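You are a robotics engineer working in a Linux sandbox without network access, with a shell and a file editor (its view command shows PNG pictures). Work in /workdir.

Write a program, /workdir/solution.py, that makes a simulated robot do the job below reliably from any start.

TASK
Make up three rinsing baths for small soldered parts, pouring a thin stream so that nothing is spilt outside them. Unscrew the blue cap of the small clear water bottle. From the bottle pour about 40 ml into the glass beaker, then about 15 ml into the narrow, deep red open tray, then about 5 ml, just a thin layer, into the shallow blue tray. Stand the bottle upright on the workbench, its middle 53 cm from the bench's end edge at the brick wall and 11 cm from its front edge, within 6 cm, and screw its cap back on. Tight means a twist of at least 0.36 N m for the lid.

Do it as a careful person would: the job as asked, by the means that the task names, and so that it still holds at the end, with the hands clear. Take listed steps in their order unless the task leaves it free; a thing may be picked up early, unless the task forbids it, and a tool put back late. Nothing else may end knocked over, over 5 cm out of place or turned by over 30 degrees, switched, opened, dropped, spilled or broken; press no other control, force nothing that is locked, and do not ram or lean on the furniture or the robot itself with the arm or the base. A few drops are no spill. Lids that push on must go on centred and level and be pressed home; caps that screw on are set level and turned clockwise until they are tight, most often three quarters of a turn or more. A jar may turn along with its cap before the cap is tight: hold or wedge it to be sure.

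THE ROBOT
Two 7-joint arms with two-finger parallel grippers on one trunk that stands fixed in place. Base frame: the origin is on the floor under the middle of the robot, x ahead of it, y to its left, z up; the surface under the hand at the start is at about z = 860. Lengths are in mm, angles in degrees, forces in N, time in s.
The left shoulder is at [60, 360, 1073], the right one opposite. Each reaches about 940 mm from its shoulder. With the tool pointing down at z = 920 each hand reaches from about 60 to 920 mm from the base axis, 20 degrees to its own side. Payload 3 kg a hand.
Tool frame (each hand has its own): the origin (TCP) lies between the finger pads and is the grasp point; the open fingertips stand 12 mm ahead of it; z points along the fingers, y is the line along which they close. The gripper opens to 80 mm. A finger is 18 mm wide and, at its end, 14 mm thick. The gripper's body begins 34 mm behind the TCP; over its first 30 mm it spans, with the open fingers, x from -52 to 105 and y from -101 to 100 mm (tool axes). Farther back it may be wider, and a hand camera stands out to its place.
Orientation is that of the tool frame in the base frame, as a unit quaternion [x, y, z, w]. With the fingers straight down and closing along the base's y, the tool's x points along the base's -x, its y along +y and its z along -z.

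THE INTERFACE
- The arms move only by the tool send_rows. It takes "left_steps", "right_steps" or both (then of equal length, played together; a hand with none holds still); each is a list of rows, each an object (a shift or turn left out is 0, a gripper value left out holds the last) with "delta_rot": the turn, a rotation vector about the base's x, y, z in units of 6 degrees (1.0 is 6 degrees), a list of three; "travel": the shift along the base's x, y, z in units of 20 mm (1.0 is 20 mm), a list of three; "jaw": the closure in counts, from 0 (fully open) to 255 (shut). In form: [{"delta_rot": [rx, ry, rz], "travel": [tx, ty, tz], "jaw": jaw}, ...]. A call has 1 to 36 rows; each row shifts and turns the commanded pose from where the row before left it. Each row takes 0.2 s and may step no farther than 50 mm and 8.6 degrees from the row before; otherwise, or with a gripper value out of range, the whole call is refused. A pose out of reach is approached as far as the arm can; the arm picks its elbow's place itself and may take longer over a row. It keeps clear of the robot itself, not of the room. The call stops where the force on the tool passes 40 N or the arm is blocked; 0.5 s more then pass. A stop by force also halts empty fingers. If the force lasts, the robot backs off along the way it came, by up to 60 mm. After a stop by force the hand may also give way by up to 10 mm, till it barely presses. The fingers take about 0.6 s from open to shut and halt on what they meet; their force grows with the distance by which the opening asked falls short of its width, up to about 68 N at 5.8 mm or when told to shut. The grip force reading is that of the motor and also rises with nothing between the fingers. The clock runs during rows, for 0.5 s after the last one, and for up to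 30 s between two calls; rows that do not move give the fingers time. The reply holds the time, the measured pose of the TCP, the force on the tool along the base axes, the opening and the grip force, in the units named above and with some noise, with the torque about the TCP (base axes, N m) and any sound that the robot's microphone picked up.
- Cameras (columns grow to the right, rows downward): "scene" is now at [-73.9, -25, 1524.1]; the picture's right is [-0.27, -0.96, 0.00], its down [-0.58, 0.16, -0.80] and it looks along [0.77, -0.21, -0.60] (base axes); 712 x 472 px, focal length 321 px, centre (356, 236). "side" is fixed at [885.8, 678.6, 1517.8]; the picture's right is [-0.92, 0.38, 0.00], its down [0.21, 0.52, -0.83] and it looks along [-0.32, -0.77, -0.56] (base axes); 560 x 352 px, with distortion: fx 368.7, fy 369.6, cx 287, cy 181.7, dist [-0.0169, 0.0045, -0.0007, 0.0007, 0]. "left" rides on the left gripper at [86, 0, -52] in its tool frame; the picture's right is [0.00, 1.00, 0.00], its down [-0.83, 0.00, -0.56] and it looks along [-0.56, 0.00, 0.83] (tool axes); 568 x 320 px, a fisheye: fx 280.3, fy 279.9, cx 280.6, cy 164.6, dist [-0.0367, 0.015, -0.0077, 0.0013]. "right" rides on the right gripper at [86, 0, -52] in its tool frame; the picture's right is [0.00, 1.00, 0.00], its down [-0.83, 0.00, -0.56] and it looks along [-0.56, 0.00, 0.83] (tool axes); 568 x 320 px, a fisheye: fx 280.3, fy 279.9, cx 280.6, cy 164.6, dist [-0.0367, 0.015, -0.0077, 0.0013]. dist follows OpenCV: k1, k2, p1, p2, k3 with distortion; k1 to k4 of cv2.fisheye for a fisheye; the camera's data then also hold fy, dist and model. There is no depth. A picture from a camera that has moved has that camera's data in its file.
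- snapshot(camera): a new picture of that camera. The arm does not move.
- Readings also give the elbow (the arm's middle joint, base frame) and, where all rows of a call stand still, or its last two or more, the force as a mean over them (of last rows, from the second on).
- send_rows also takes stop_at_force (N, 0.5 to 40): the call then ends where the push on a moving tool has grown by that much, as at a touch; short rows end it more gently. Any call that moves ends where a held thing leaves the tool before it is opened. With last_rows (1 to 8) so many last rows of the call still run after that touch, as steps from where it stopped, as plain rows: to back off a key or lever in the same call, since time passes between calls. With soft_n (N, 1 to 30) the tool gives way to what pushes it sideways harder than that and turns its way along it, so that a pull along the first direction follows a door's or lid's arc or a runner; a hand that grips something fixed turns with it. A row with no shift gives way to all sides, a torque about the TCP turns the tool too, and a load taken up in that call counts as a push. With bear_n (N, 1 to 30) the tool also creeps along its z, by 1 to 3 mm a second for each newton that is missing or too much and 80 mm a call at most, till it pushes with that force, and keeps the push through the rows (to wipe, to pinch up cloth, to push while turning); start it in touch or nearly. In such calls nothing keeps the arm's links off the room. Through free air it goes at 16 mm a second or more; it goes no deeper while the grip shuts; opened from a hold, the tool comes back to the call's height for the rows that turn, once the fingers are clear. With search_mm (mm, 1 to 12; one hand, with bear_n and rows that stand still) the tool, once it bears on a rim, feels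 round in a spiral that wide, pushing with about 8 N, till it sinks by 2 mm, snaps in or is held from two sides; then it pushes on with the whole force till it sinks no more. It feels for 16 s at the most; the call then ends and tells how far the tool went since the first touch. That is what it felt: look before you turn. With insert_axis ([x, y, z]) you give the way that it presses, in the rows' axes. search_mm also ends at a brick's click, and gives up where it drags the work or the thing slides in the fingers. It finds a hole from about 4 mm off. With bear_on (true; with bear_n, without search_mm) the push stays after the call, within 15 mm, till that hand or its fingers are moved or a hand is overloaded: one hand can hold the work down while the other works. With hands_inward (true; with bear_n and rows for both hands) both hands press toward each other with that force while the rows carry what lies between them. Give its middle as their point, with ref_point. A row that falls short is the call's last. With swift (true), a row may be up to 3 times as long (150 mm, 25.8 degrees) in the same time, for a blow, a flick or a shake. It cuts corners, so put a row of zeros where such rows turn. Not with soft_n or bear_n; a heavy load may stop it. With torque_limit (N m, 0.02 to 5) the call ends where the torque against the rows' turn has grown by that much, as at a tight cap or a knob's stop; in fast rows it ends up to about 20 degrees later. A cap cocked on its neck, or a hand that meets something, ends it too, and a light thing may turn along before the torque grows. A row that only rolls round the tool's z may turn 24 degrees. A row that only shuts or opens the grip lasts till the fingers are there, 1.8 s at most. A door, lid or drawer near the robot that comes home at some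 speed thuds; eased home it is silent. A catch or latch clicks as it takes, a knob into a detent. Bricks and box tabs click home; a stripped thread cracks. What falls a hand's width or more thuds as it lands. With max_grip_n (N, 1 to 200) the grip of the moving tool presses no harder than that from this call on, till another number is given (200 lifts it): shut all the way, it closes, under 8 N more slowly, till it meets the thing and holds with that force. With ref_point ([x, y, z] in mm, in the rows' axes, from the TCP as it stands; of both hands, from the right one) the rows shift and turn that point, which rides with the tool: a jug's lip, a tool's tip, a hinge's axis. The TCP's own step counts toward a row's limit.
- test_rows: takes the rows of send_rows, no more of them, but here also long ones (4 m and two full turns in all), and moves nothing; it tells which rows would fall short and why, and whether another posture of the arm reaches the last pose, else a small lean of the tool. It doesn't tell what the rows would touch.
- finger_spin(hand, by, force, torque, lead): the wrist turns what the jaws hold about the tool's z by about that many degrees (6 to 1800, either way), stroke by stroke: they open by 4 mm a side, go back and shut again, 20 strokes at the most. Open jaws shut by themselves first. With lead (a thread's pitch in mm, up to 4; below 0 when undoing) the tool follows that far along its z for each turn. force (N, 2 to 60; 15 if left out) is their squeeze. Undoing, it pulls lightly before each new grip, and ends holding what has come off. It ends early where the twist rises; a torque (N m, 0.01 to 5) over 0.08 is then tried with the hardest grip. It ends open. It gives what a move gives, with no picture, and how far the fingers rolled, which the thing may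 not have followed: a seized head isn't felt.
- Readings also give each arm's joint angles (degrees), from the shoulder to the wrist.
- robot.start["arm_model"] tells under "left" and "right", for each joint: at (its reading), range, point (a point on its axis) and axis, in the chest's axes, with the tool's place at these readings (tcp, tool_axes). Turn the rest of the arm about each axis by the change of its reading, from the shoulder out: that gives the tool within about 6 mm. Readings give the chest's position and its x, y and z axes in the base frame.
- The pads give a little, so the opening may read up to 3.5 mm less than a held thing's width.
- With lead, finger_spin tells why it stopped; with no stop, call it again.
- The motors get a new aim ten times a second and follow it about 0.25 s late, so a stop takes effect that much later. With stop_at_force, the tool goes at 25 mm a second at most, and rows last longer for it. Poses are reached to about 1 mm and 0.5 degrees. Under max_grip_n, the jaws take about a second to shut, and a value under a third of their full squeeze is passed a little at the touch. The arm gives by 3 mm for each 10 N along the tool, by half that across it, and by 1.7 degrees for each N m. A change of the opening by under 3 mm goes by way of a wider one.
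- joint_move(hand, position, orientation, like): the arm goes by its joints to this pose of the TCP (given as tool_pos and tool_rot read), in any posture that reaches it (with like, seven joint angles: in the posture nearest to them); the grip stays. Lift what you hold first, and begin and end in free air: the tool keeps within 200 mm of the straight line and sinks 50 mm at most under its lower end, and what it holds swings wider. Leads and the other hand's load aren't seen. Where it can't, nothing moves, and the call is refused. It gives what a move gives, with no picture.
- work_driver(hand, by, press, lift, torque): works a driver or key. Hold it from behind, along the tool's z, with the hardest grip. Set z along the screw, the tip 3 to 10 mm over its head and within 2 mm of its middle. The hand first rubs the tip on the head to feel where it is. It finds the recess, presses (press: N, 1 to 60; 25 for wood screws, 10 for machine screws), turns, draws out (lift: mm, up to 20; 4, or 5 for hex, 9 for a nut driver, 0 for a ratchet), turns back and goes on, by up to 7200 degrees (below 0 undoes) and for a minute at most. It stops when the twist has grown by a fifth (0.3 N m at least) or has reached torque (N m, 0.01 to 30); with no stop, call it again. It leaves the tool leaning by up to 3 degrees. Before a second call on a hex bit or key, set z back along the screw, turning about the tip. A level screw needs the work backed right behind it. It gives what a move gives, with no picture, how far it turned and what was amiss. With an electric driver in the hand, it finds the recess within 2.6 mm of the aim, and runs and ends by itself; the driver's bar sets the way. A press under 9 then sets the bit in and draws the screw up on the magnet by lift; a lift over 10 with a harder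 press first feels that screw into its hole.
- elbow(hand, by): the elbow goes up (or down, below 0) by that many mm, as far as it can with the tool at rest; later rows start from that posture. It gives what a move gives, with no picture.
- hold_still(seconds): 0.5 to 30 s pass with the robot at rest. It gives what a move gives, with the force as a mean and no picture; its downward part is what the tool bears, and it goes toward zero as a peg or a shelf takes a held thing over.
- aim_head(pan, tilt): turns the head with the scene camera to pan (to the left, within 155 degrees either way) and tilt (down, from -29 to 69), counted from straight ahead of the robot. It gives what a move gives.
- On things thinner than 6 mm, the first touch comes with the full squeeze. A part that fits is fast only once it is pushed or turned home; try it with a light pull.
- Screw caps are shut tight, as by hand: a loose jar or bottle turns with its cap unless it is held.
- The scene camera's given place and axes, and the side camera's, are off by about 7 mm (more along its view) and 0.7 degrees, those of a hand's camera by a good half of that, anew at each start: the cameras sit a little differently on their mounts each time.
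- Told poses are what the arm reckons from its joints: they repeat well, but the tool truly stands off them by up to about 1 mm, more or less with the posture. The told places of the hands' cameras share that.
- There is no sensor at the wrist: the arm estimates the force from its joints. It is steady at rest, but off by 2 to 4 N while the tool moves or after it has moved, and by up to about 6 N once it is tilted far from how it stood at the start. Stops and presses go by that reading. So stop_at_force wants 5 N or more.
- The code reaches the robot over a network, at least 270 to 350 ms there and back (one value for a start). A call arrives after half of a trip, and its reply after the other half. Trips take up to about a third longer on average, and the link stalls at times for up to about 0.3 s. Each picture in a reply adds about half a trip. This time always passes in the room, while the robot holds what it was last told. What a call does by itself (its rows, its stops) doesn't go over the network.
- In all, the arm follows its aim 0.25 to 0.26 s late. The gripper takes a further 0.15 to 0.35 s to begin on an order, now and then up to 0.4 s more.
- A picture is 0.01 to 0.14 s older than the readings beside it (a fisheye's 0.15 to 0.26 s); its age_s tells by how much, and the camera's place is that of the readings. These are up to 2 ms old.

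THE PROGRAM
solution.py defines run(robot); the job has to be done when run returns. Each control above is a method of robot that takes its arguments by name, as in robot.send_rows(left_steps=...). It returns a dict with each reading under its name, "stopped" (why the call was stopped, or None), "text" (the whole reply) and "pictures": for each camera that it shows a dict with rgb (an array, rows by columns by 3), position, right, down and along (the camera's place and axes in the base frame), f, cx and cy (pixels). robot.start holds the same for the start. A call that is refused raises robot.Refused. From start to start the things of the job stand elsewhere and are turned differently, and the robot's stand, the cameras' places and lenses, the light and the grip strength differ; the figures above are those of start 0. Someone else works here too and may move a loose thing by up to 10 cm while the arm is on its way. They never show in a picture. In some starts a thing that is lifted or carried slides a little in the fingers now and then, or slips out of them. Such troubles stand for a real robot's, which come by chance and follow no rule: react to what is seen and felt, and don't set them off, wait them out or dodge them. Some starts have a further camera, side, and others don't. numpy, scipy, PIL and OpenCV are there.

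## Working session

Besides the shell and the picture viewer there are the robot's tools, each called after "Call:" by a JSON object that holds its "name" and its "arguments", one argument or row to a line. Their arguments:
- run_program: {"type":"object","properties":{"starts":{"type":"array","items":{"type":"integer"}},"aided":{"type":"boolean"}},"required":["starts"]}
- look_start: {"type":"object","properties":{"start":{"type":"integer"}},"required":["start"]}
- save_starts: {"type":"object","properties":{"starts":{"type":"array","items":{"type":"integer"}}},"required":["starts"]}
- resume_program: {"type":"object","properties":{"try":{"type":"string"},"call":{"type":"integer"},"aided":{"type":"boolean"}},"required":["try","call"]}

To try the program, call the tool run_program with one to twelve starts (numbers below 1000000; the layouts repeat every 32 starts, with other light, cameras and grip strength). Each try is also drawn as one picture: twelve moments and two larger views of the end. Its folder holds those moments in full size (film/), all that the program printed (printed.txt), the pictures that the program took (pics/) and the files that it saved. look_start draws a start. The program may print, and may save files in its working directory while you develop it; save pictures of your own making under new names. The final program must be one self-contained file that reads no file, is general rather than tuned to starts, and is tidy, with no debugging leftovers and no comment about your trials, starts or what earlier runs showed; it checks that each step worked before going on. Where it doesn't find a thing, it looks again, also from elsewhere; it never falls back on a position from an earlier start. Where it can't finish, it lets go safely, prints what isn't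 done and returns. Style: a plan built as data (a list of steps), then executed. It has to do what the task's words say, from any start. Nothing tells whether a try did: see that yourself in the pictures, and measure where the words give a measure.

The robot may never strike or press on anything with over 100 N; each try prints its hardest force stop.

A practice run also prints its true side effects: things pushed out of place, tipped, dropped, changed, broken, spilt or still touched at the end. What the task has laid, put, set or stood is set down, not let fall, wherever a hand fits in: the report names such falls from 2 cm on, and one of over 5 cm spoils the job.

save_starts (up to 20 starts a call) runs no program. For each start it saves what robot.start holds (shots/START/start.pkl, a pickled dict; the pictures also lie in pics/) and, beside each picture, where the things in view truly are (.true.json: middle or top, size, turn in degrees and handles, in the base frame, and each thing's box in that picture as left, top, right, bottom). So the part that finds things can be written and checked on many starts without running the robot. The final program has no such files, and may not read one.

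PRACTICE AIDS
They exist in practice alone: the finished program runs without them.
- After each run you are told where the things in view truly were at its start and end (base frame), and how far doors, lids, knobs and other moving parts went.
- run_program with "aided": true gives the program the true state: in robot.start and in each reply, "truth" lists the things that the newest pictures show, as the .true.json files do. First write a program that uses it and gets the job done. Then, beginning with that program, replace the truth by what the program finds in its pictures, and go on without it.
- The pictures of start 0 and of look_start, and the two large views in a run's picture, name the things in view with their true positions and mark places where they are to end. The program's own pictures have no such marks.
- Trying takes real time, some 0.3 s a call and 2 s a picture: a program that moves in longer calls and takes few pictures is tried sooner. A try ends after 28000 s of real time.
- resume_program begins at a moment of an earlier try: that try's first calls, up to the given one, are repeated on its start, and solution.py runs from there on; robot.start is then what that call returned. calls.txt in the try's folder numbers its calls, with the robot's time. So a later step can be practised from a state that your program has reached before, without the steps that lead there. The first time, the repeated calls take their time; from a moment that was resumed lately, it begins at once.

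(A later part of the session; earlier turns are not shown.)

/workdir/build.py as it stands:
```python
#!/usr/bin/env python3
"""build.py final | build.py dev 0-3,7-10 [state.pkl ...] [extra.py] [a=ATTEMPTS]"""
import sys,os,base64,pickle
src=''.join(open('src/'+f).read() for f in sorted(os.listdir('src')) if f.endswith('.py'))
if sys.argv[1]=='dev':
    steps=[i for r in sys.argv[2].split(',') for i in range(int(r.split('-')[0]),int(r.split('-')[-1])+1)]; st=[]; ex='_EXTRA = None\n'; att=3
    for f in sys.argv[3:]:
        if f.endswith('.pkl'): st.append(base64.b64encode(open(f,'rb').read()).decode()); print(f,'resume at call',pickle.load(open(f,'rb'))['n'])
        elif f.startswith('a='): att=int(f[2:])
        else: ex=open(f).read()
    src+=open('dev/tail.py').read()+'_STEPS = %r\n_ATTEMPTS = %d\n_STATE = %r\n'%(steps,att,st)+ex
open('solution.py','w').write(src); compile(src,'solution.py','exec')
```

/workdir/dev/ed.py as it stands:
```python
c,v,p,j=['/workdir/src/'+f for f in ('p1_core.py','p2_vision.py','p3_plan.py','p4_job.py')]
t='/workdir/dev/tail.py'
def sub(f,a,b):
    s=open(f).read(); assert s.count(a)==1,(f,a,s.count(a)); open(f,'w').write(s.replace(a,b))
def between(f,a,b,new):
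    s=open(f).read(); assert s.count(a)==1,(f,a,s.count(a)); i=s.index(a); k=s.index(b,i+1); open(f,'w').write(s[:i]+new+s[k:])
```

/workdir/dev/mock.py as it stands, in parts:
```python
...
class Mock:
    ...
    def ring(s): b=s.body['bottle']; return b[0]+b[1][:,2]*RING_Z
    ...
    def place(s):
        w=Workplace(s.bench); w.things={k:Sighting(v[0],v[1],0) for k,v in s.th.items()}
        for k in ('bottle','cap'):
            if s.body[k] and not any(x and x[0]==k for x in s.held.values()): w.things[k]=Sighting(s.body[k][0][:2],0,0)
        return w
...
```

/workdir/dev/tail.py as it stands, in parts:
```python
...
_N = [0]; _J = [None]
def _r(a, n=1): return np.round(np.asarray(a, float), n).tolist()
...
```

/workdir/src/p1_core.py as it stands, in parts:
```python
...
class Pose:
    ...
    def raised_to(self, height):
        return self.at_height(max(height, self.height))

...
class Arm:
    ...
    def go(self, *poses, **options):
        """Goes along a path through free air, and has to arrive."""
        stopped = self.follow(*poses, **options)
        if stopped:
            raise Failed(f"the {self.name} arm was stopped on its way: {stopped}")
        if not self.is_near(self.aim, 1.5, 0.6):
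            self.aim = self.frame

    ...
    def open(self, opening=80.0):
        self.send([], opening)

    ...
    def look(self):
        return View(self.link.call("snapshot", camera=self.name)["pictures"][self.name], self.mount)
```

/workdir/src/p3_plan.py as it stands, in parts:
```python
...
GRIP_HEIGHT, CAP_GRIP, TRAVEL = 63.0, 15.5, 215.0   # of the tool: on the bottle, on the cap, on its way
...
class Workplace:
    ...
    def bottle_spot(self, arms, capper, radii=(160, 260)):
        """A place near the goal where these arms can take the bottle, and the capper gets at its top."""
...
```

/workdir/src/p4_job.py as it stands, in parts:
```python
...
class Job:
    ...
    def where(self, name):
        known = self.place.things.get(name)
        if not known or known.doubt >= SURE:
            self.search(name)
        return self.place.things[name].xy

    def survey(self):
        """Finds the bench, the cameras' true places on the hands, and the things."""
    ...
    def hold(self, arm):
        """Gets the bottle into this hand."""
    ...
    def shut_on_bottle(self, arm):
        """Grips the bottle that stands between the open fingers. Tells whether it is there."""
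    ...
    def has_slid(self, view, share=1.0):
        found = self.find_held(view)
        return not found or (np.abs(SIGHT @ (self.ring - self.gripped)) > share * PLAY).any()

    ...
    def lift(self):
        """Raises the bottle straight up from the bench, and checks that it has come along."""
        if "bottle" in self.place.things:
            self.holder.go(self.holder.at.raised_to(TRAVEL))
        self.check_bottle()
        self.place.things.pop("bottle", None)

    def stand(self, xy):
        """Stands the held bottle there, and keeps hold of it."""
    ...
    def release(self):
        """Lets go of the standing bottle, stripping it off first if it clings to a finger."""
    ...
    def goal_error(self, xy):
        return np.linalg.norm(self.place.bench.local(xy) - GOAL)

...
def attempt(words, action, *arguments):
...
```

```bash
cd /workdir && sed -n 18,30p runs/036_start70/calls.txt | cut -c1-200; echo; grep -n "" runs/037_start88/calls.txt | sed -n 45,60p | cut -c1-200; echo; awk '$0 ~ /32[0-9]\./' runs/037_start89/calls.txt | cut -c1-200; ls dev; cat dev/mock.py | head -150
```

```text
18 37.3 s send_rows
19 39.3 s send_rows
20 39.8 s snapshot
21 42.5 s send_rows
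22 44.9 s hold_still
23 45.9 s send_rows
24 47.0 s send_rows
25 48.2 s send_rows
26 52.7 s send_rows
27 58.2 s send_rows
28 58.6 s snapshot
29 65.1 s send_rows
30 65.4 s snapshot

45:45 97.2 s send_rows
46:46 98.7 s send_rows
47:47 103.1 s send_rows
48:48 109.5 s send_rows
49:49 109.8 s snapshot
50:50 113.0 s send_rows
51:51 113.4 s snapshot
52:52 116.2 s send_rows
53:53 116.5 s snapshot
54:54 118.4 s send_rows
55:55 119.4 s send_rows
56:56 120.5 s send_rows
57:57 124.2 s send_rows
58:58 124.6 s snapshot
59:59 126.8 s send_rows
60:60 129.5 s send_rows

159 320.8 s send_rows
160 321.8 s send_rows
161 322.9 s send_rows
162 324.9 s send_rows
163 325.3 s snapshot
164 328.5 s send_rows
base.py
cam.py
dbg.py
e1.py
e2.py
e3.py
e4.py
e5.py
e5b.py
e6.py
e7.py
e8.py
ed.py
false.py
fit1.py
fit2.py
fit3.py
gauges.py
joints.py
lay.py
lib.py
mock.py
moved.py
pours.py
regrips.py
ringlog.py
study.py
t1.py
t10.py
t11.py
t12.py
t13.py
t14.py
t15.py
t16.py
t17.py
t18.py
t19.py
t2.py
t20.py
t21.py
t22.py
t23.py
t24.py
t25.py
t3.py
t4.py
t5.py
t6.py
t7.py
t8.py
t9.py
tail.py
x1.py
x2.py
x3.py
x4.py
x5.py
x6.py
"""Kinematic stand-in for the robot with truth-based vision: python3 dev/mock.py LAYOUTS [trouble seed]"""
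exec(open('/workdir/dev/lib.py').read())
from scipy.spatial import cKDTree
class Refused(Exception): pass
RGB=np.zeros((320,568,3),np.uint8); RGB[...,2]=200
class Mock:
    Refused=Refused
    def __init__(s,i,seed=None,verbose=False):
        s.start=start(i); T=truth(i); s.t=0; s.n=0; s.verbose=verbose; s.warn={}; s.rng=np.random.default_rng(seed); s.trouble=seed is not None
        W=T['workbench right end']['top']; s.bench=Bench((W[0]-190,W[1]-330),0)
        s.th={n:[np.array(T[k]['centre'][:2],float),T[k]['yaw']] for n,k in (('beaker','lab beaker'),('red tray','small red tray'),('blue tray','blue load tray'))}
        s.body={'bottle':[on_bench(T['water bottle']['centre']),np.eye(3)],'cap':None}; s.screw=300.0; s.vol=150.; s.delta=0.; s.jerk=0.; s.got=Counter()
        s.pose={h:list(pose_of(s.start,h)) for h in ('left','right')}; s.w={'left':80.,'right':80.}; s.held={'left':None,'right':None}
        s.moves=list(s.rng.integers(10,130,2)) if s.trouble else []; s.slips=2 if s.trouble else 0; s.events=[]
    def cap(s):
        b=s.body['bottle']; return s.body['cap'][0] if s.body['cap'] else b[0]+b[1][:,2]*(CAP_Z+3*(300-s.screw)/360)
    def ring(s): b=s.body['bottle']; return b[0]+b[1][:,2]*RING_Z
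    def reply(s,stopped=None):
        s.n+=1; s.t+=0.9; r=dict(time_s=s.t,stopped=stopped)
        for h,(p,R) in s.pose.items():
            r.update({h+'_tool_pos':p.tolist(),h+'_tool_rot':Rotation.from_matrix(R).as_quat().tolist(),h+'_grip_width':s.w[h],h+'_grasp_force':40. if s.held[h] else 0.})
        return r
    def say(s,k,v=0):
        if k not in s.warn or v<s.warn[k][0]: s.warn[k]=(round(float(v)),s.n)
    def move_thing(s):
        free=list(s.th)+[k for k in ('bottle','cap') if s.body[k] and not any(x and (x[0]==k or k=='bottle' and x[0]=='screw') for x in s.held.values())]
        k=min(free,key=lambda k:min(np.linalg.norm(p[:2]-s.xy(k)) for p,_ in s.pose.values())+s.rng.uniform(0,150))
        for _ in range(200):
            d=yaw(s.rng.uniform(0,360))[:2,0]*s.rng.uniform(40,100); xy=s.xy(k)+d; l=s.bench.local(xy)
            pts=on_bench(xy)+BOTTLE
            if l[0]>50 and l[1]>50 and s.place().room(pts,k)>15 and all(np.linalg.norm(p[:2]-xy)>130 or p[2]>1070 for p,_ in s.pose.values()):
                if k in s.th: s.th[k][0]=xy
                else: s.body[k][0]=s.body[k][0]+(*d,0)
                s.events.append('%d moved %s'%(s.n,k)); return
    def xy(s,k): return s.th[k][0] if k in s.th else s.body[k][0][:2]
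    def place(s):
        w=Workplace(s.bench); w.things={k:Sighting(v[0],v[1],0) for k,v in s.th.items()}
        for k in ('bottle','cap'):
            if s.body[k] and not any(x and x[0]==k for x in s.held.values()): w.things[k]=Sighting(s.body[k][0][:2],0,0)
        return w
    def jaw(s,h,w):
        p,R=s.pose[h]
        if w>=s.w[h]:
            x=s.held[h]; s.held[h]=None; s.w[h]=w
            if x and x[0]!='screw': s.drop(x[0])
            return
        if s.held[h]: return
        b=s.body['bottle']; k=None
        if R[2,2]>-0.7 and np.linalg.norm((b[0]-p)[:2])<12 and p[2]-b[0][2]<110: k,width='bottle',54.5; s.delta=s.rng.normal(0,3.3)
        if R[2,2]<-0.7 and np.linalg.norm(s.cap()+(0,0,15)-p)<9:
            k,width=('cap' if s.body['cap'] else 'screw' if any(s.held.values()) else 'bottle'),28.7
        elif R[2,2]<-0.7 and np.linalg.norm(b[0]+(0,0,148)-p)<9: k,width='bottle',26.
        if k and w<width:
            s.w[h]=width; s.held[h]=(k,) if k=='screw' else (k,(s.body[k][0]-p)@R,R.T@s.body[k][1],p[2])
        else: s.w[h]=w
    def drop(s,k):
        b=s.body[k]
        if b[0][2]-BENCH_Z>8: s.say('dropped '+k,-(b[0][2]-BENCH_Z))
        s.body[k]=[on_bench(b[0]),np.eye(3)]
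    def check(s,h):
        p,R=s.pose[h]; x=s.held[h]; o='left' if h=='right' else 'right'
        arm=ARMS[h]; P=Pose(p,0,0); P.__dict__['rot']=R
        if arm.slack(P)<0: s.say('reach '+h,arm.slack(P))
        def pts(h):
            q=HAND.copy(); f=(q[:,2]>-34); q[f,1]-=np.sign(q[f,1])*(40-s.w[h]/2); return s.pose[h][0]+q@s.pose[h][1].T
        mine=pts(h); w=s.place()
        if mine[:,2].min()<BENCH_Z-1: s.say('bench '+h,mine[:,2].min()-BENCH_Z)
        d=cKDTree(pts(o)).query(mine)[0].min()
        if d<12 and not (s.pose["left"][1][2,2]<-0.9 and np.linalg.norm((s.pose["left"][0]-s.pose["right"][0])[:2])<5): s.say("hands",d)
        if x and x[0]=='bottle': b=s.body['bottle']; mine=np.vstack([mine,b[0]+BOTTLE@b[1].T])
        if s.held[o] and s.held[o][0]=='bottle' and np.linalg.norm((s.body['bottle'][0]-p)[:2])>15:
            b=s.body['bottle']; d=cKDTree(b[0]+BOTTLE@b[1].T).query(mine)[0].min()
            if d<12: s.say('held bottle',d)
        for n,sol in zip(['fixed%d'%i for i in range(len(KEEP_OUT))]+list(w.things),w.solids()):
            if n in('bottle','cap') and np.linalg.norm(sol.xy-p[:2])<14: continue
            g=sol.gap(mine)
            if g<4: s.say('%s hits %s'%(h,n),g)
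    def send_rows(s,left_steps=None,right_steps=None,stop_at_force=None,torque_limit=None,swift=False,**kw):
        h='left' if left_steps else 'right'; rows=left_steps or right_steps; stopped=None
        if not 1<=len(rows)<=36: raise Refused('rows %d'%len(rows))
        for r in rows:
            if np.linalg.norm(r.get('travel',0))*20>50*(1+2*swift) or np.linalg.norm(r.get('delta_rot',0))*6>8.6*(1+2*swift): raise Refused('long row %s'%r)
        s.jerk=s.rng.normal(0,1.4)
        if s.moves and s.n>=min(s.moves) and sum(np.linalg.norm(r.get('travel',0)) for r in rows)>5: s.moves.remove(min(s.moves)); s.move_thing()
        for r in rows:
            s.t+=0.2
            if 'jaw' in r: s.jaw(h,80*(1-r['jaw']/255))
            for _ in range(2):
                d=np.array(r.get('travel',(0,0,0)))*10; a=np.array(r.get('delta_rot',(0,0,0)))*3; x=s.held[h]
                p,R=s.pose[h][0]+d,Rotation.from_rotvec(a,degrees=True).as_matrix()@s.pose[h][1]
                if x and x[0]=='screw':
                    s.screw=max(s.screw-a[2],0)
                    if s.screw>300: s.screw=300; stopped=torque_limit and 'the torque grew'
                    if d[2]>0.1 and stop_at_force:
                        if s.screw>1: stopped='force'
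                        else: s.body['cap']=[s.cap(),np.eye(3)]; s.held[h]=('cap',(s.cap()-s.pose[h][0])@R,R.T,-1e3)
                elif x:
                    b=[p+R@x[1],R@x[2]]
                    if x[0]=='cap' and d[2]<0 and np.linalg.norm((b[0]-s.ring())[:2])<4 and b[0][2]<BENCH_Z+CAP_Z+3:
                        s.body['cap']=None; s.screw=0; s.held[h]=('screw',); stopped='force'
                    elif b[0][2]<BENCH_Z-1 and d[2]<0:
                        stopped='force'
                        if not stop_at_force: s.say('rammed bench')
                    else:
                        s.body[x[0]]=b
                        if s.slips and 0<p[2]-x[3]<25 and d[2]>0 and s.rng.random()<0.12:
                            s.slips-=1
                            if s.rng.random()<0.5: s.events.append('%d lost %s'%(s.n,x[0])); s.body[x[0]]=[on_bench(b[0]),np.eye(3)]; s.held[h]=None; s.w[h]=0
                            else: s.events.append('%d slid %s'%(s.n,x[0])); s.held[h]=(x[0],x[1]-R[2]*min(p[2]-x[3],s.rng.uniform(4,14)),x[2],-1e3)
                if stopped: break
                s.pose[h]=[p,R]; s.check(h); s.flow(0.1)
            if stopped: break
        s.flow(0.45); s.flow(0.45)
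        if s.verbose: print(s.n,h,len(rows),np.round(s.pose[h][0]),round(s.w[h]),stopped or '')
        return s.reply(stopped)
    def flow(s,dt):
        b=s.body['bottle']; tilt=math.degrees(math.acos(min(b[1][2,2],1))); q=max(tilt-tilt_keeping(s.vol+s.delta+s.jerk),0)*ML_PER_DEGREE*-math.expm1(-dt/DRAIN_TIME)
        if q:
            lip=b[0]+LIP_Z*b[1][:,2]; k=min(s.th,key=lambda k:np.linalg.norm(s.th[k][0]-lip[:2]))
            s.vol-=q; s.got[k if np.linalg.norm(s.th[k][0]-lip[:2])<16 else 'SPILT']+=q
    def test_rows(s,**kw): return s.reply()
    def joint_move(s,**kw): return s.reply()
    def hold_still(s,seconds): s.t+=seconds; return s.reply()
    def snapshot(s,camera):
        p,R=s.pose[camera]; A=CAMERA_AXES@R.T
        return dict(s.reply(),pictures={camera:dict(s.start['pictures'][camera],rgb=RGB,position=p+R@CAMERA_PLACE,right=A[0],down=A[1],along=A[2])})
find_mount=lambda *a: np.zeros(4)
find_bench=lambda views: M.bench
def find_thing(view,name,bench,zone,known=None):
    if name=='cap' and not M.body['cap']: return None
    p=on_bench(M.xy(name),{'bottle':135,'beaker':95}.get(name,8)); way=p-view.place; d=np.linalg.norm(way)
    if not view.holds(view.pixels(p+circle(25,n=8))).all() or way[2]/d>-0.15: return None
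    return Sighting(p[:2],wrap(M.th[name][1],180) if name in M.th else 0.0,(d/280+0.4)*d/-way[2])
def find_ring(view,near,axis,spread,standing=False): return M.ring() if np.abs(M.ring()-near).max()<spread+1 else None
shows_bath=lambda view,name,seen,ring: np.linalg.norm(seen.xy-M.xy(name))<7
shows_cap=lambda view,ring,over: not M.body['cap']
cap_pixels=lambda view: np.eye(320,568,dtype=bool)
find_level=lambda view,ring,axis,lo,hi: (M.vol+M.rng.normal(0,0.2))/ML_PER_MM+EMPTY_LEVEL
if __name__=='__main__':
    import io,contextlib,time,traceback
    L=[i for r in sys.argv[1].split(',') for i in range(int(r.split('-')[0]),int(r.split('-')[-1])+1)]
    for i in L:
        M=Mock(i,int(sys.argv[2])*100+i if len(sys.argv)>2 and sys.argv[2]!='-' else None,len(sys.argv)>3); l=Link(M); ARMS={h:Arm(l,h) for h in ('left','right')}
        out=io.StringIO(); t0=time.time()
        try:
            with contextlib.redirect_stdout(sys.stdout if M.verbose else out): run(M)
        except Exception: traceback.print_exc()
        lines=[x for x in out.getvalue().splitlines() if ' ml are' not in x]
        print(i,'%d calls %ds cpu %d'%(M.n,M.t,time.time()-t0),{k:round(float(v),1) for k,v in M.got.items()},'goal %d screw %d'%(np.linalg.norm(M.bench.local(M.xy('bottle'))-GOAL),M.screw),M.events or '',M.warn or '',lines,flush=True)
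```

```bash
cd /workdir && python3 - <<'E'
exec(open('dev/ed.py').read())
sub(j,'''        """Raises the bottle straight up from the bench, and checks that it has come along."""
        if "bottle" in self.place.things:
            self.holder.go(self.holder.at.raised_to(TRAVEL))''','''        """Raises the bottle gently from the bench, and checks that it has come along."""
        if "bottle" in self.place.things:
            self.holder.go(self.holder.at.raised_to(TRAVEL), mm=14)''')
E
python3 build.py dev 1-1 runs/036_start70/state1.pkl a=5
```

```text
runs/036_start70/state1.pkl resume at call 26
```

```bash
cd /workdir && python3 build.py dev 0-1 a=5
```

```text
(no output)
```

Call:
{"name": "run_program", "arguments": {
  "starts": [70,108,33,12]
}}

```text
start 70: the program ran to its end; ended at 51 s after 25 calls; force stops 0; side effects: water bottle is still touched; picture: runs/038_start70/film.png
truly, at the start (base frame, mm): water bottle middle [748.0, -1.0, 934.0], turned 144.0 degrees; lab beaker middle [777.0, -210.0, 907.0], turned 21.0 degrees; small red tray middle [764.0, 340.0, 870.0], turned -106.0 degrees; blue load tray middle [855.0, -8.0, 864.0], turned -58.0 degrees; workbench right end top [830.0, -170.0, 860.0], turned -90.0 degrees; vice jaw middle [594.0, -370.0, 930.0], slid to 0.0 (shut 0.0, open 80.0); vice screw bar middle [520.0, -370.0, 906.0], turned to 0.0 degrees (shut 0.0, open 200.0); lid middle [748.0, -1.0, 1003.0], turned 144.0 degrees
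truly, at the end (base frame, mm): water bottle middle [710.0, 34.0, 934.0], turned 147.0 degrees; lab beaker middle [777.0, -210.0, 907.0], turned 21.0 degrees; small red tray middle [764.0, 340.0, 870.0], turned -106.0 degrees; blue load tray middle [855.0, -8.0, 864.0], turned -58.0 degrees; workbench right end top [830.0, -170.0, 860.0], turned -90.0 degrees; lid middle [710.0, 34.0, 1003.0], turned 147.0 degrees; brass wire coil middle [930.0, 94.0, 862.0], turned 130.0 degrees; copper wire coil middle [953.0, 132.0, 862.0], turned 90.0 degrees; cell tester middle [965.0, -45.0, 871.0], turned -90.0 degrees; test button middle [985.0, -72.0, 884.0], slid to -0.0 (shut 0.0, open 3.0); AA cell middle [1046.0, -12.0, 867.0], turned -6.0 degrees; AA cell middle [1050.0, -38.0, 867.0], turned -1.0 degrees; AA cell middle [1046.0, -64.0, 867.0], turned 4.0 degrees; AA cell middle [1050.0, -90.0, 867.0], turned 9.0 degrees; big flat screwdriver middle [1080.0, 152.0, 875.0], turned 63.0 degrees; parts scale tare button middle [929.0, -265.0, 879.0], slid to -0.0 (shut 0.0, open 2.0)
truly, parts that move: vice jaw slides from 0 (shut) to 80 (open) mm: 0 at the start, 0 to 0 on the way, 0 at the end; vice screw bar turns from 0 (shut) to 200 (open) degrees: 0 at the start, 0 to 0 on the way, 0 at the end; crane boom turns from 0 (shut) to 360 (open) degrees: -0 at the start, -0 to -0 on the way, -0 at the end; parts scale tare button slides from 0 (shut) to 2 (open) mm: -0 at the start, -0 to -0 on the way, -0 at the end; test button slides from 0 (shut) to 3 (open) mm: -0 at the start, -0 to -0 on the way, -0 at the end
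Done.
0:0/0s 1:9/16s end 25/49s real 104s

start 108: the program ran to its end; ended at 48 s after 25 calls; force stops 0; side effects: water bottle is still touched; picture: runs/038_start108/film.png
truly, at the start (base frame, mm): water bottle middle [819.0, 68.0, 934.0], turned -127.0 degrees; lab beaker middle [779.0, -183.0, 907.0], turned 21.0 degrees; small red tray middle [793.0, 290.0, 870.0], turned 8.0 degrees; blue load tray middle [855.0, -68.0, 864.0], turned -94.0 degrees; workbench right end top [830.0, -170.0, 860.0], turned -90.0 degrees; vice jaw middle [594.0, -370.0, 930.0], slid to 0.0 (shut 0.0, open 80.0); vice screw bar middle [520.0, -370.0, 906.0], turned to 0.0 degrees (shut 0.0, open 200.0); lid middle [819.0, 68.0, 1003.0], turned -127.0 degrees
truly, at the end (base frame, mm): water bottle middle [711.0, 27.0, 934.0], turned -126.0 degrees; lab beaker middle [779.0, -183.0, 907.0], turned 21.0 degrees; small red tray middle [793.0, 290.0, 870.0], turned 8.0 degrees; blue load tray middle [855.0, -68.0, 864.0], turned -94.0 degrees; workbench right end top [830.0, -170.0, 860.0], turned -90.0 degrees; lid middle [711.0, 27.0, 1004.0], turned -126.0 degrees; brass wire coil middle [930.0, 94.0, 862.0], turned 130.0 degrees; copper wire coil middle [953.0, 132.0, 862.0], turned 90.0 degrees; cell tester middle [965.0, -45.0, 871.0], turned -90.0 degrees; AA cell middle [1046.0, -12.0, 867.0], turned -6.0 degrees; AA cell middle [1050.0, -38.0, 867.0], turned -1.0 degrees; AA cell middle [1046.0, -64.0, 867.0], turned 4.0 degrees; AA cell middle [1050.0, -90.0, 867.0], turned 9.0 degrees; parts scale tare button middle [929.0, -265.0, 879.0], slid to -0.0 (shut 0.0, open 2.0); big flat screwdriver middle [1080.0, 152.0, 875.0],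 turned 63.0 degrees; parts scale middle [1015.0, -210.0, 869.0], turned -90.0 degrees
truly, parts that move: vice jaw slides from 0 (shut) to 80 (open) mm: 0 at the start, 0 to 0 on the way, 0 at the end; vice screw bar turns from 0 (shut) to 200 (open) degrees: 0 at the start, 0 to 0 on the way, 0 at the end; crane boom turns from 0 (shut) to 360 (open) degrees: -0 at the start, -0 to -0 on the way, -0 at the end; parts scale tare button slides from 0 (shut) to 2 (open) mm: -0 at the start, -0 to -0 on the way, -0 at the end; test button slides from 0 (shut) to 3 (open) mm: -0 at the start, -0 to -0 on the way, -0 at the end
Done.
0:0/0s 1:9/15s end 25/47s real 112s

start 33: the program ran to its end; ended at 48 s after 25 calls; force stops 0; side effects: water bottle is still touched; picture: runs/038_start33/film.png
truly, at the start (base frame, mm): water bottle middle [752.0, -8.0, 934.0], turned -142.0 degrees; lab beaker middle [765.0, -139.0, 907.0], turned 60.0 degrees; small red tray middle [839.0, 395.0, 870.0], turned -115.0 degrees; blue load tray middle [754.0, 121.0, 864.0], turned 80.0 degrees; workbench right end top [830.0, -170.0, 860.0], turned -90.0 degrees; lid middle [752.0, -8.0, 1003.0], turned -142.0 degrees; vice jaw middle [594.0, -370.0, 930.0], slid to 0.0 (shut 0.0, open 80.0); vice screw bar middle [520.0, -370.0, 906.0], turned to 0.0 degrees (shut 0.0, open 200.0)
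truly, at the end (base frame, mm): water bottle middle [712.0, 34.0, 934.0], turned -144.0 degrees; lab beaker middle [765.0, -139.0, 907.0], turned 60.0 degrees; small red tray middle [839.0, 395.0, 870.0], turned -115.0 degrees; blue load tray middle [754.0, 121.0, 864.0], turned 80.0 degrees; workbench right end top [830.0, -170.0, 860.0], turned -90.0 degrees; lid middle [712.0, 34.0, 1003.0], turned -144.0 degrees; brass wire coil middle [930.0, 94.0, 862.0], turned 130.0 degrees; copper wire coil middle [953.0, 132.0, 862.0], turned 90.0 degrees; cell tester middle [965.0, -45.0, 871.0], turned -90.0 degrees; test button middle [985.0, -72.0, 884.0], slid to -0.0 (shut 0.0, open 3.0); AA cell middle [1046.0, -12.0, 867.0], turned -6.0 degrees; AA cell middle [1050.0, -38.0, 867.0], turned -1.0 degrees; AA cell middle [1046.0, -64.0, 867.0], turned 4.0 degrees; AA cell middle [1050.0, -90.0, 867.0], turned 9.0 degrees; big flat screwdriver middle [1080.0, 152.0, 875.0], turned 63.0 degrees; parts scale tare button middle [929.0, -265.0, 879.0], slid to -0.0 (shut 0.0, open 2.0)
truly, parts that move: vice jaw slides from 0 (shut) to 80 (open) mm: 0 at the start, 0 to 0 on the way, 0 at the end; vice screw bar turns from 0 (shut) to 200 (open) degrees: 0 at the start, 0 to 0 on the way, 0 at the end; crane boom turns from 0 (shut) to 360 (open) degrees: -0 at the start, -0 to -0 on the way, -0 at the end; parts scale tare button slides from 0 (shut) to 2 (open) mm: -0 at the start, -0 to -0 on the way, -0 at the end; test button slides from 0 (shut) to 3 (open) mm: -0 at the start, -0 to -0 on the way, -0 at the end
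Done.
0:0/0s 1:9/15s end 25/47s real 97s

start 12: the program ran to its end; ended at 50 s after 25 calls; force stops 0; side effects: water bottle is still touched; picture: runs/038_start12/film.png
truly, at the start (base frame, mm): water bottle middle [819.0, 68.0, 934.0], turned -127.0 degrees; lab beaker middle [779.0, -183.0, 907.0], turned 21.0 degrees; small red tray middle [793.0, 290.0, 870.0], turned 8.0 degrees; blue load tray middle [855.0, -68.0, 864.0], turned -94.0 degrees; workbench right end top [830.0, -170.0, 860.0], turned -90.0 degrees; vice jaw middle [594.0, -370.0, 930.0], slid to 0.0 (shut 0.0, open 80.0); vice screw bar middle [520.0, -370.0, 906.0], turned to 0.0 degrees (shut 0.0, open 200.0); lid middle [819.0, 68.0, 1003.0], turned -127.0 degrees
truly, at the end (base frame, mm): water bottle middle [710.0, 30.0, 934.0], turned -126.0 degrees; lab beaker middle [779.0, -183.0, 907.0], turned 21.0 degrees; small red tray middle [793.0, 290.0, 870.0], turned 8.0 degrees; blue load tray middle [855.0, -68.0, 864.0], turned -94.0 degrees; workbench right end top [830.0, -170.0, 860.0], turned -90.0 degrees; lid middle [710.0, 30.0, 1004.0], turned -126.0 degrees; brass wire coil middle [930.0, 94.0, 862.0], turned 130.0 degrees; copper wire coil middle [953.0, 132.0, 862.0], turned 90.0 degrees; cell tester middle [965.0, -45.0, 871.0], turned -90.0 degrees; test button middle [985.0, -72.0, 884.0], slid to -0.0 (shut 0.0, open 3.0); AA cell middle [1046.0, -12.0, 867.0], turned -6.0 degrees; AA cell middle [1050.0, -38.0, 867.0], turned -1.0 degrees; AA cell middle [1046.0, -64.0, 867.0], turned 4.0 degrees; AA cell middle [1050.0, -90.0, 867.0], turned 9.0 degrees; big flat screwdriver middle [1080.0, 152.0, 875.0], turned 63.0 degrees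; parts scale tare button middle [929.0, -265.0, 879.0], slid to -0.0 (shut 0.0, open 2.0)
truly, parts that move: vice jaw slides from 0 (shut) to 80 (open) mm: 0 at the start, 0 to 0 on the way, 0 at the end; vice screw bar turns from 0 (shut) to 200 (open) degrees: 0 at the start, 0 to 0 on the way, 0 at the end; crane boom turns from 0 (shut) to 360 (open) degrees: -0 at the start, -0 to -0 on the way, -0 at the end; parts scale tare button slides from 0 (shut) to 2 (open) mm: -0 at the start, -0 to -0 on the way, -0 at the end; test button slides from 0 (shut) to 3 (open) mm: -0 at the start, -0 to -0 on the way, -0 at the end
Done.
0:0/0s 1:9/16s end 25/48s real 112s
```

```bash
cd /workdir && for s in 70 108 33 12; do echo == $s; awk '$1>=17' runs/038_start$s/log.txt | grep -v find_thing | sed 's/ J \[[^]]*\]//; s/ M \[[^]]*\]//' | cut -c1-150; done; echo; awk '$1>=15 && $1<=22' runs/036_start70/log.txt | grep -v find_thing | sed 's/ J \[[^]]*\]//; s/ M \[[^]]*\]//' | cut -c1-150
```

```text
== 70
  17   36.2 r 1  [746.3, -2.5, 922.7] F [0.8, -2.7, -6.7] w 80.0 0.1  
  18   38.9 r 1 {'max_grip_n': 50.0} [746.6, -1.7, 922.8] F [1.2, -3.1, -7.1] w 55.0 40.7  
  19   38.9 snapshot right 
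  19   38.9   find_ring ([747.2, -3.4, 991.8], [68.69, 1.49, 0.99])
  19   38.9   shows_cap True
  20   42.9 r 13  [746.0, -1.8, 1074.6] F [1.2, -1.0, -9.0] w 55.0 40.8  
  21   44.6 r 4  [708.9, 32.4, 1074.6] F [1.3, -0.7, -7.8] w 55.0 40.6  
  22   44.6 snapshot right 
  22   44.6   find_ring ([709.5, 30.6, 1143.6], [68.67, 1.47, 0.96])
  23   47.5 r 7  [708.5, 33.0, 932.1] F [3.2, -0.4, -8.6] w 55.0 40.3  
  24   49.9 r 9 {'stop_at_force': 6.0} [709.0, 33.5, 922.7] F [4.0, -1.5, -5.1] w 55.0 40.9 stopped in row 8 (right hand): the force on the tool chang
  25   49.9 snapshot right 
  25   49.9   find_ring ([710.0, 32.1, 991.4], [68.53, 1.42, 1.36])
== 108
  17   34.6 r 1  [817.9, 67.0, 923.7] F [0.7, -0.9, 0.3] w 80.0 0.0  
  18   36.6 r 1 {'max_grip_n': 50.0} [817.9, 67.1, 923.9] F [1.1, -0.6, 1.0] w 54.8 47.1  
  19   36.6 snapshot right 
  19   36.6   find_ring ([818.7, 65.4, 991.3], [66.93, 1.04, 0.93])
  19   36.6   shows_cap True
  20   40.7 r 13  [817.8, 67.0, 1075.5] F [0.7, -0.3, -2.2] w 54.8 47.2  
  21   42.5 r 5  [709.0, 26.7, 1075.7] F [0.3, -1.2, -1.0] w 54.8 47.1  
  22   42.5 snapshot right 
  22   42.5   find_ring ([710.3, 25.1, 1143.3], [67.0, 1.06, 0.77])
  23   45.2 r 7  [709.7, 27.1, 934.8] F [-1.7, -1.0, -1.3] w 54.8 47.3  
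  24   47.6 r 9 {'stop_at_force': 6.0} [709.8, 26.9, 923.9] F [0.2, -0.7, 0.0] w 54.8 46.2 stopped in row 7 (right hand): the force on the tool change
  25   47.6 snapshot right 
  25   47.6   find_ring ([710.5, 25.2, 991.4], [66.94, 1.05, 0.87])
== 33
  17   34.9 r 1  [751.7, -8.5, 923.2] F [-3.1, 2.0, -0.5] w 80.0 0.0  
  18   36.9 r 1 {'max_grip_n': 50.0} [751.6, -8.4, 923.0] F [-2.4, 1.4, -0.3] w 54.7 43.9  
  19   36.9 snapshot right 
  19   36.9   find_ring ([752.7, -8.8, 991.2], [68.02, -0.12, 0.43])
  19   36.9   shows_cap True
  20   40.8 r 13  [751.3, -8.7, 1074.4] F [-1.1, -1.1, -2.0] w 54.7 44.1  
  21   42.5 r 4  [711.0, 32.9, 1074.7] F [0.8, -2.8, -0.6] w 54.7 44.5  
  22   42.5 snapshot right 
  22   42.5   find_ring ([712.1, 32.5, 1143.1], [67.99, -0.13, 0.47])
  23   45.2 r 7  [711.0, 33.1, 932.9] F [-0.7, 1.1, -1.6] w 54.7 44.6  
  24   47.3 r 9 {'stop_at_force': 6.0} [711.7, 33.5, 922.7] F [-1.7, -2.5, 0.3] w 54.7 44.8 stopped in row 7 (right hand): the force on the tool chang
  25   47.3 snapshot right 
  25   47.3   find_ring ([712.7, 32.9, 991.0], [67.96, -0.11, 0.53])
== 12
  17   35.5 r 1  [818.9, 68.1, 923.4] F [-5.8, -1.8, 1.0] w 79.9 0.0  
  18   37.9 r 1 {'max_grip_n': 50.0} [818.9, 68.2, 923.4] F [-5.7, -1.4, 0.6] w 54.8 45.0  
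  19   37.9 snapshot right 
  19   37.9   find_ring ([820.0, 68.2, 991.5], [67.87, 0.38, 0.04])
  19   37.9   shows_cap True
  20   41.9 r 13  [818.9, 68.6, 1075.7] F [-4.2, -1.5, -0.2] w 54.8 44.8  
  21   43.9 r 5  [709.5, 30.3, 1076.1] F [-5.5, -0.7, -0.7] w 54.8 45.1  
  22   43.9 snapshot right 
  22   43.9   find_ring ([710.2, 30.0, 1143.8], [67.86, 0.4, -0.01])
  23   46.6 r 7  [709.3, 30.2, 933.5] F [-5.4, 0.0, 0.0] w 54.8 44.6  
  24   48.9 r 9 {'stop_at_force': 6.0} [709.5, 29.8, 923.3] F [-4.4, -1.0, -0.1] w 54.8 45.3 stopped in row 7 (right hand): the force on the tool chan
  25   48.9 snapshot right 
  25   48.9   find_ring ([710.7, 30.0, 991.5], [67.82, 0.38, 0.09])

  15   33.5 snapshot right 
  15   33.5   find_ring ([747.2, -2.1, 991.6], [68.76, 1.15, 10.53])
  16   35.2 r 1  [744.9, -2.0, 922.3] F [-0.3, -1.5, -5.5] w 80.0 0.2  
  17   36.3 r 1  [746.5, -1.7, 923.6] F [0.3, -2.0, -5.8] w 80.0 0.0  
  18   37.3 r 1  [747.5, -1.3, 923.0] F [0.3, -2.7, -6.6] w 80.0 0.0  
  19   39.3 r 1 {'max_grip_n': 50.0} [747.3, -1.3, 923.1] F [0.6, -2.2, -6.0] w 55.0 46.3  
  20   39.3 snapshot right 
  20   39.3   find_ring ([747.1, -2.6, 991.6], [68.04, 1.06, 0.22])
  20   39.3   shows_cap True
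  21   42.5 r 6  [746.9, -1.3, 1075.3] F [1.7, -0.5, -6.7] w 22.1 0.0 stopped in row 6 (right hand): the held thing left the tool; the commanded pose 
  22   44.9 hold_still  
```

```bash
cd /workdir && for d in runs/*start12 runs/*start33 runs/*start108 runs/*start70; do echo "== $d"; [ -f $d/log.txt ] && grep -A4 -m1 "max_grip_n" $d/log.txt | grep -E " [lr] [0-9]+ " | sed 's/ J \[[^]]*\]//; s/ M \[[^]]*\]//' | cut -c1-170; done
```

```text
== runs/018_start12
== runs/019_start12
  18   36.4 r 1 {'max_grip_n': 50.0} [819.6, 68.1, 923.6] F [-4.5, -1.0, 0.3] w 54.8  
  20   39.4 r 8  [760.5, 47.7, 1080.1] F [-6.7, -3.2, 2.1] w 20.1 stopped in row 8 (right hand): the held thing left the tool; the commanded pose is now the measured one 
  21   40.4 l 1  [430.7, 460.3, 1229.6] F [-0.3, -0.7, -0.2] w 79.9  
== runs/020_start12
== runs/021_start12
  17   36.0 r 1 {'max_grip_n': 50.0} [820.1, 68.1, 923.7] F [-5.7, -1.9, -0.3] w 54.8 45.1  
  19   38.6 r 6  [819.8, 68.1, 1075.2] F [-5.9, -0.5, -0.9] w 54.8 45.5  
== runs/038_start12
  18   37.9 r 1 {'max_grip_n': 50.0} [818.9, 68.2, 923.4] F [-5.7, -1.4, 0.6] w 54.8 45.0  
  20   41.9 r 13  [818.9, 68.6, 1075.7] F [-4.2, -1.5, -0.2] w 54.8 44.8  
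== runs/028_start33
  18   35.9 r 1 {'max_grip_n': 50.0} [752.6, -8.9, 923.7] F [-2.3, 1.4, -0.9] w 54.7 45.1  
  20   38.8 r 6  [752.0, -9.0, 1074.7] F [-2.5, 2.2, -0.1] w 20.2 0.1 stopped in row 6 (right hand): the held thing left the tool; the commanded pose is now the measured 
== runs/029_start33
== runs/030_start33
 313  693.2 r 1 {'max_grip_n': 5} [731.3, 32.6, 921.7] F [-2.7, -0.7, 0.8] w 54.5 26.3  
 315  695.9 r 1  [731.3, 32.6, 921.7] F [-2.8, 0.0, 0.4] w 79.8 0.1  
== runs/031_start33
 307  682.1 r 1 {'max_grip_n': 5} [731.2, 33.2, 923.0] F [-2.0, -0.8, -1.6] w 55.4 3.3  
 308  683.6 r 1  [731.3, 33.2, 923.0] F [-1.9, -0.3, -1.4] w 79.6 0.1  
 310  685.2 r 1  [731.2, 33.3, 923.0] F [-1.0, -0.1, -0.9] w 79.6 0.0  
== runs/032_start33
 306  681.6 r 1 {'max_grip_n': 5} [731.3, 33.1, 922.9] F [-1.4, -0.6, -1.6] w 55.7 3.6  
 307  683.8 r 7  [731.8, 33.6, 918.0] F [-2.1, -0.2, 5.9] w 55.7 3.8  
 308  685.7 r 1  [731.7, 33.6, 917.7] F [0.5, -0.1, 0.8] w 79.6 0.1  
== runs/038_start33
  18   36.9 r 1 {'max_grip_n': 50.0} [751.6, -8.4, 923.0] F [-2.4, 1.4, -0.3] w 54.7 43.9  
  20   40.8 r 13  [751.3, -8.7, 1074.4] F [-1.1, -1.1, -2.0] w 54.7 44.1  
== runs/025_start108
  23   43.7 r 1 {'max_grip_n': 50.0} [818.7, 66.3, 923.4] F [-0.6, -0.4, 0.2] w 54.8 48.1  
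  25   46.6 r 6  [818.0, 65.9, 1073.8] F [-0.2, 0.1, 0.8] w 16.2 0.1 stopped in row 6 (right hand): the held thing left the tool; the commanded pose is now the measured o
== runs/038_start108
  18   36.6 r 1 {'max_grip_n': 50.0} [817.9, 67.1, 923.9] F [1.1, -0.6, 1.0] w 54.8 47.1  
  20   40.7 r 13  [817.8, 67.0, 1075.5] F [0.7, -0.3, -2.2] w 54.8 47.2  
== runs/036_start70
  19   39.3 r 1 {'max_grip_n': 50.0} [747.3, -1.3, 923.1] F [0.6, -2.2, -6.0] w 55.0 46.3  
  21   42.5 r 6  [746.9, -1.3, 1075.3] F [1.7, -0.5, -6.7] w 22.1 0.0 stopped in row 6 (right hand): the held thing left the tool; the commanded pose is now the measured 
== runs/038_start70
  18   38.9 r 1 {'max_grip_n': 50.0} [746.6, -1.7, 922.8] F [1.2, -3.1, -7.1] w 55.0 40.7  
  20   42.9 r 13  [746.0, -1.8, 1074.6] F [1.2, -1.0, -9.0] w 55.0 40.8  
```

```bash
cd /workdir && cat > dev/x7.py <<'E'
def _EXTRA(job):
    job.survey(); arm=job.right
    def cycle():
        job.hold(arm)
        xy=job.where('bottle').copy(); before_=job.ring.copy()
        job.lift()
        slid=job.has_slid(arm.look())
        print('lift', _N[0], _r(job.ring-before_), 'SLID' if slid else '', 'w', arm.opening)
        job.stand(xy if job.goal_error(xy)<60 else job.place.bottle_spot([arm], job.left))
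        if slid: job.release()
        else:
            arm.open(62); job.shut_on_bottle(arm)
    for i in range(12):
        if not attempt('cycle', cycle):
            print('   at', _N[0], 'w', arm.opening, 'h', round(arm.height))
            old=job.place.things.get('bottle')
            attempt('recover', job.recover)
            if not attempt('hold', job.hold, arm): break
            print('   moved by', old and _r(job.where('bottle')-old.xy))
E
python3 build.py dev 0-0 dev/x7.py
```

```text
(no output)
```

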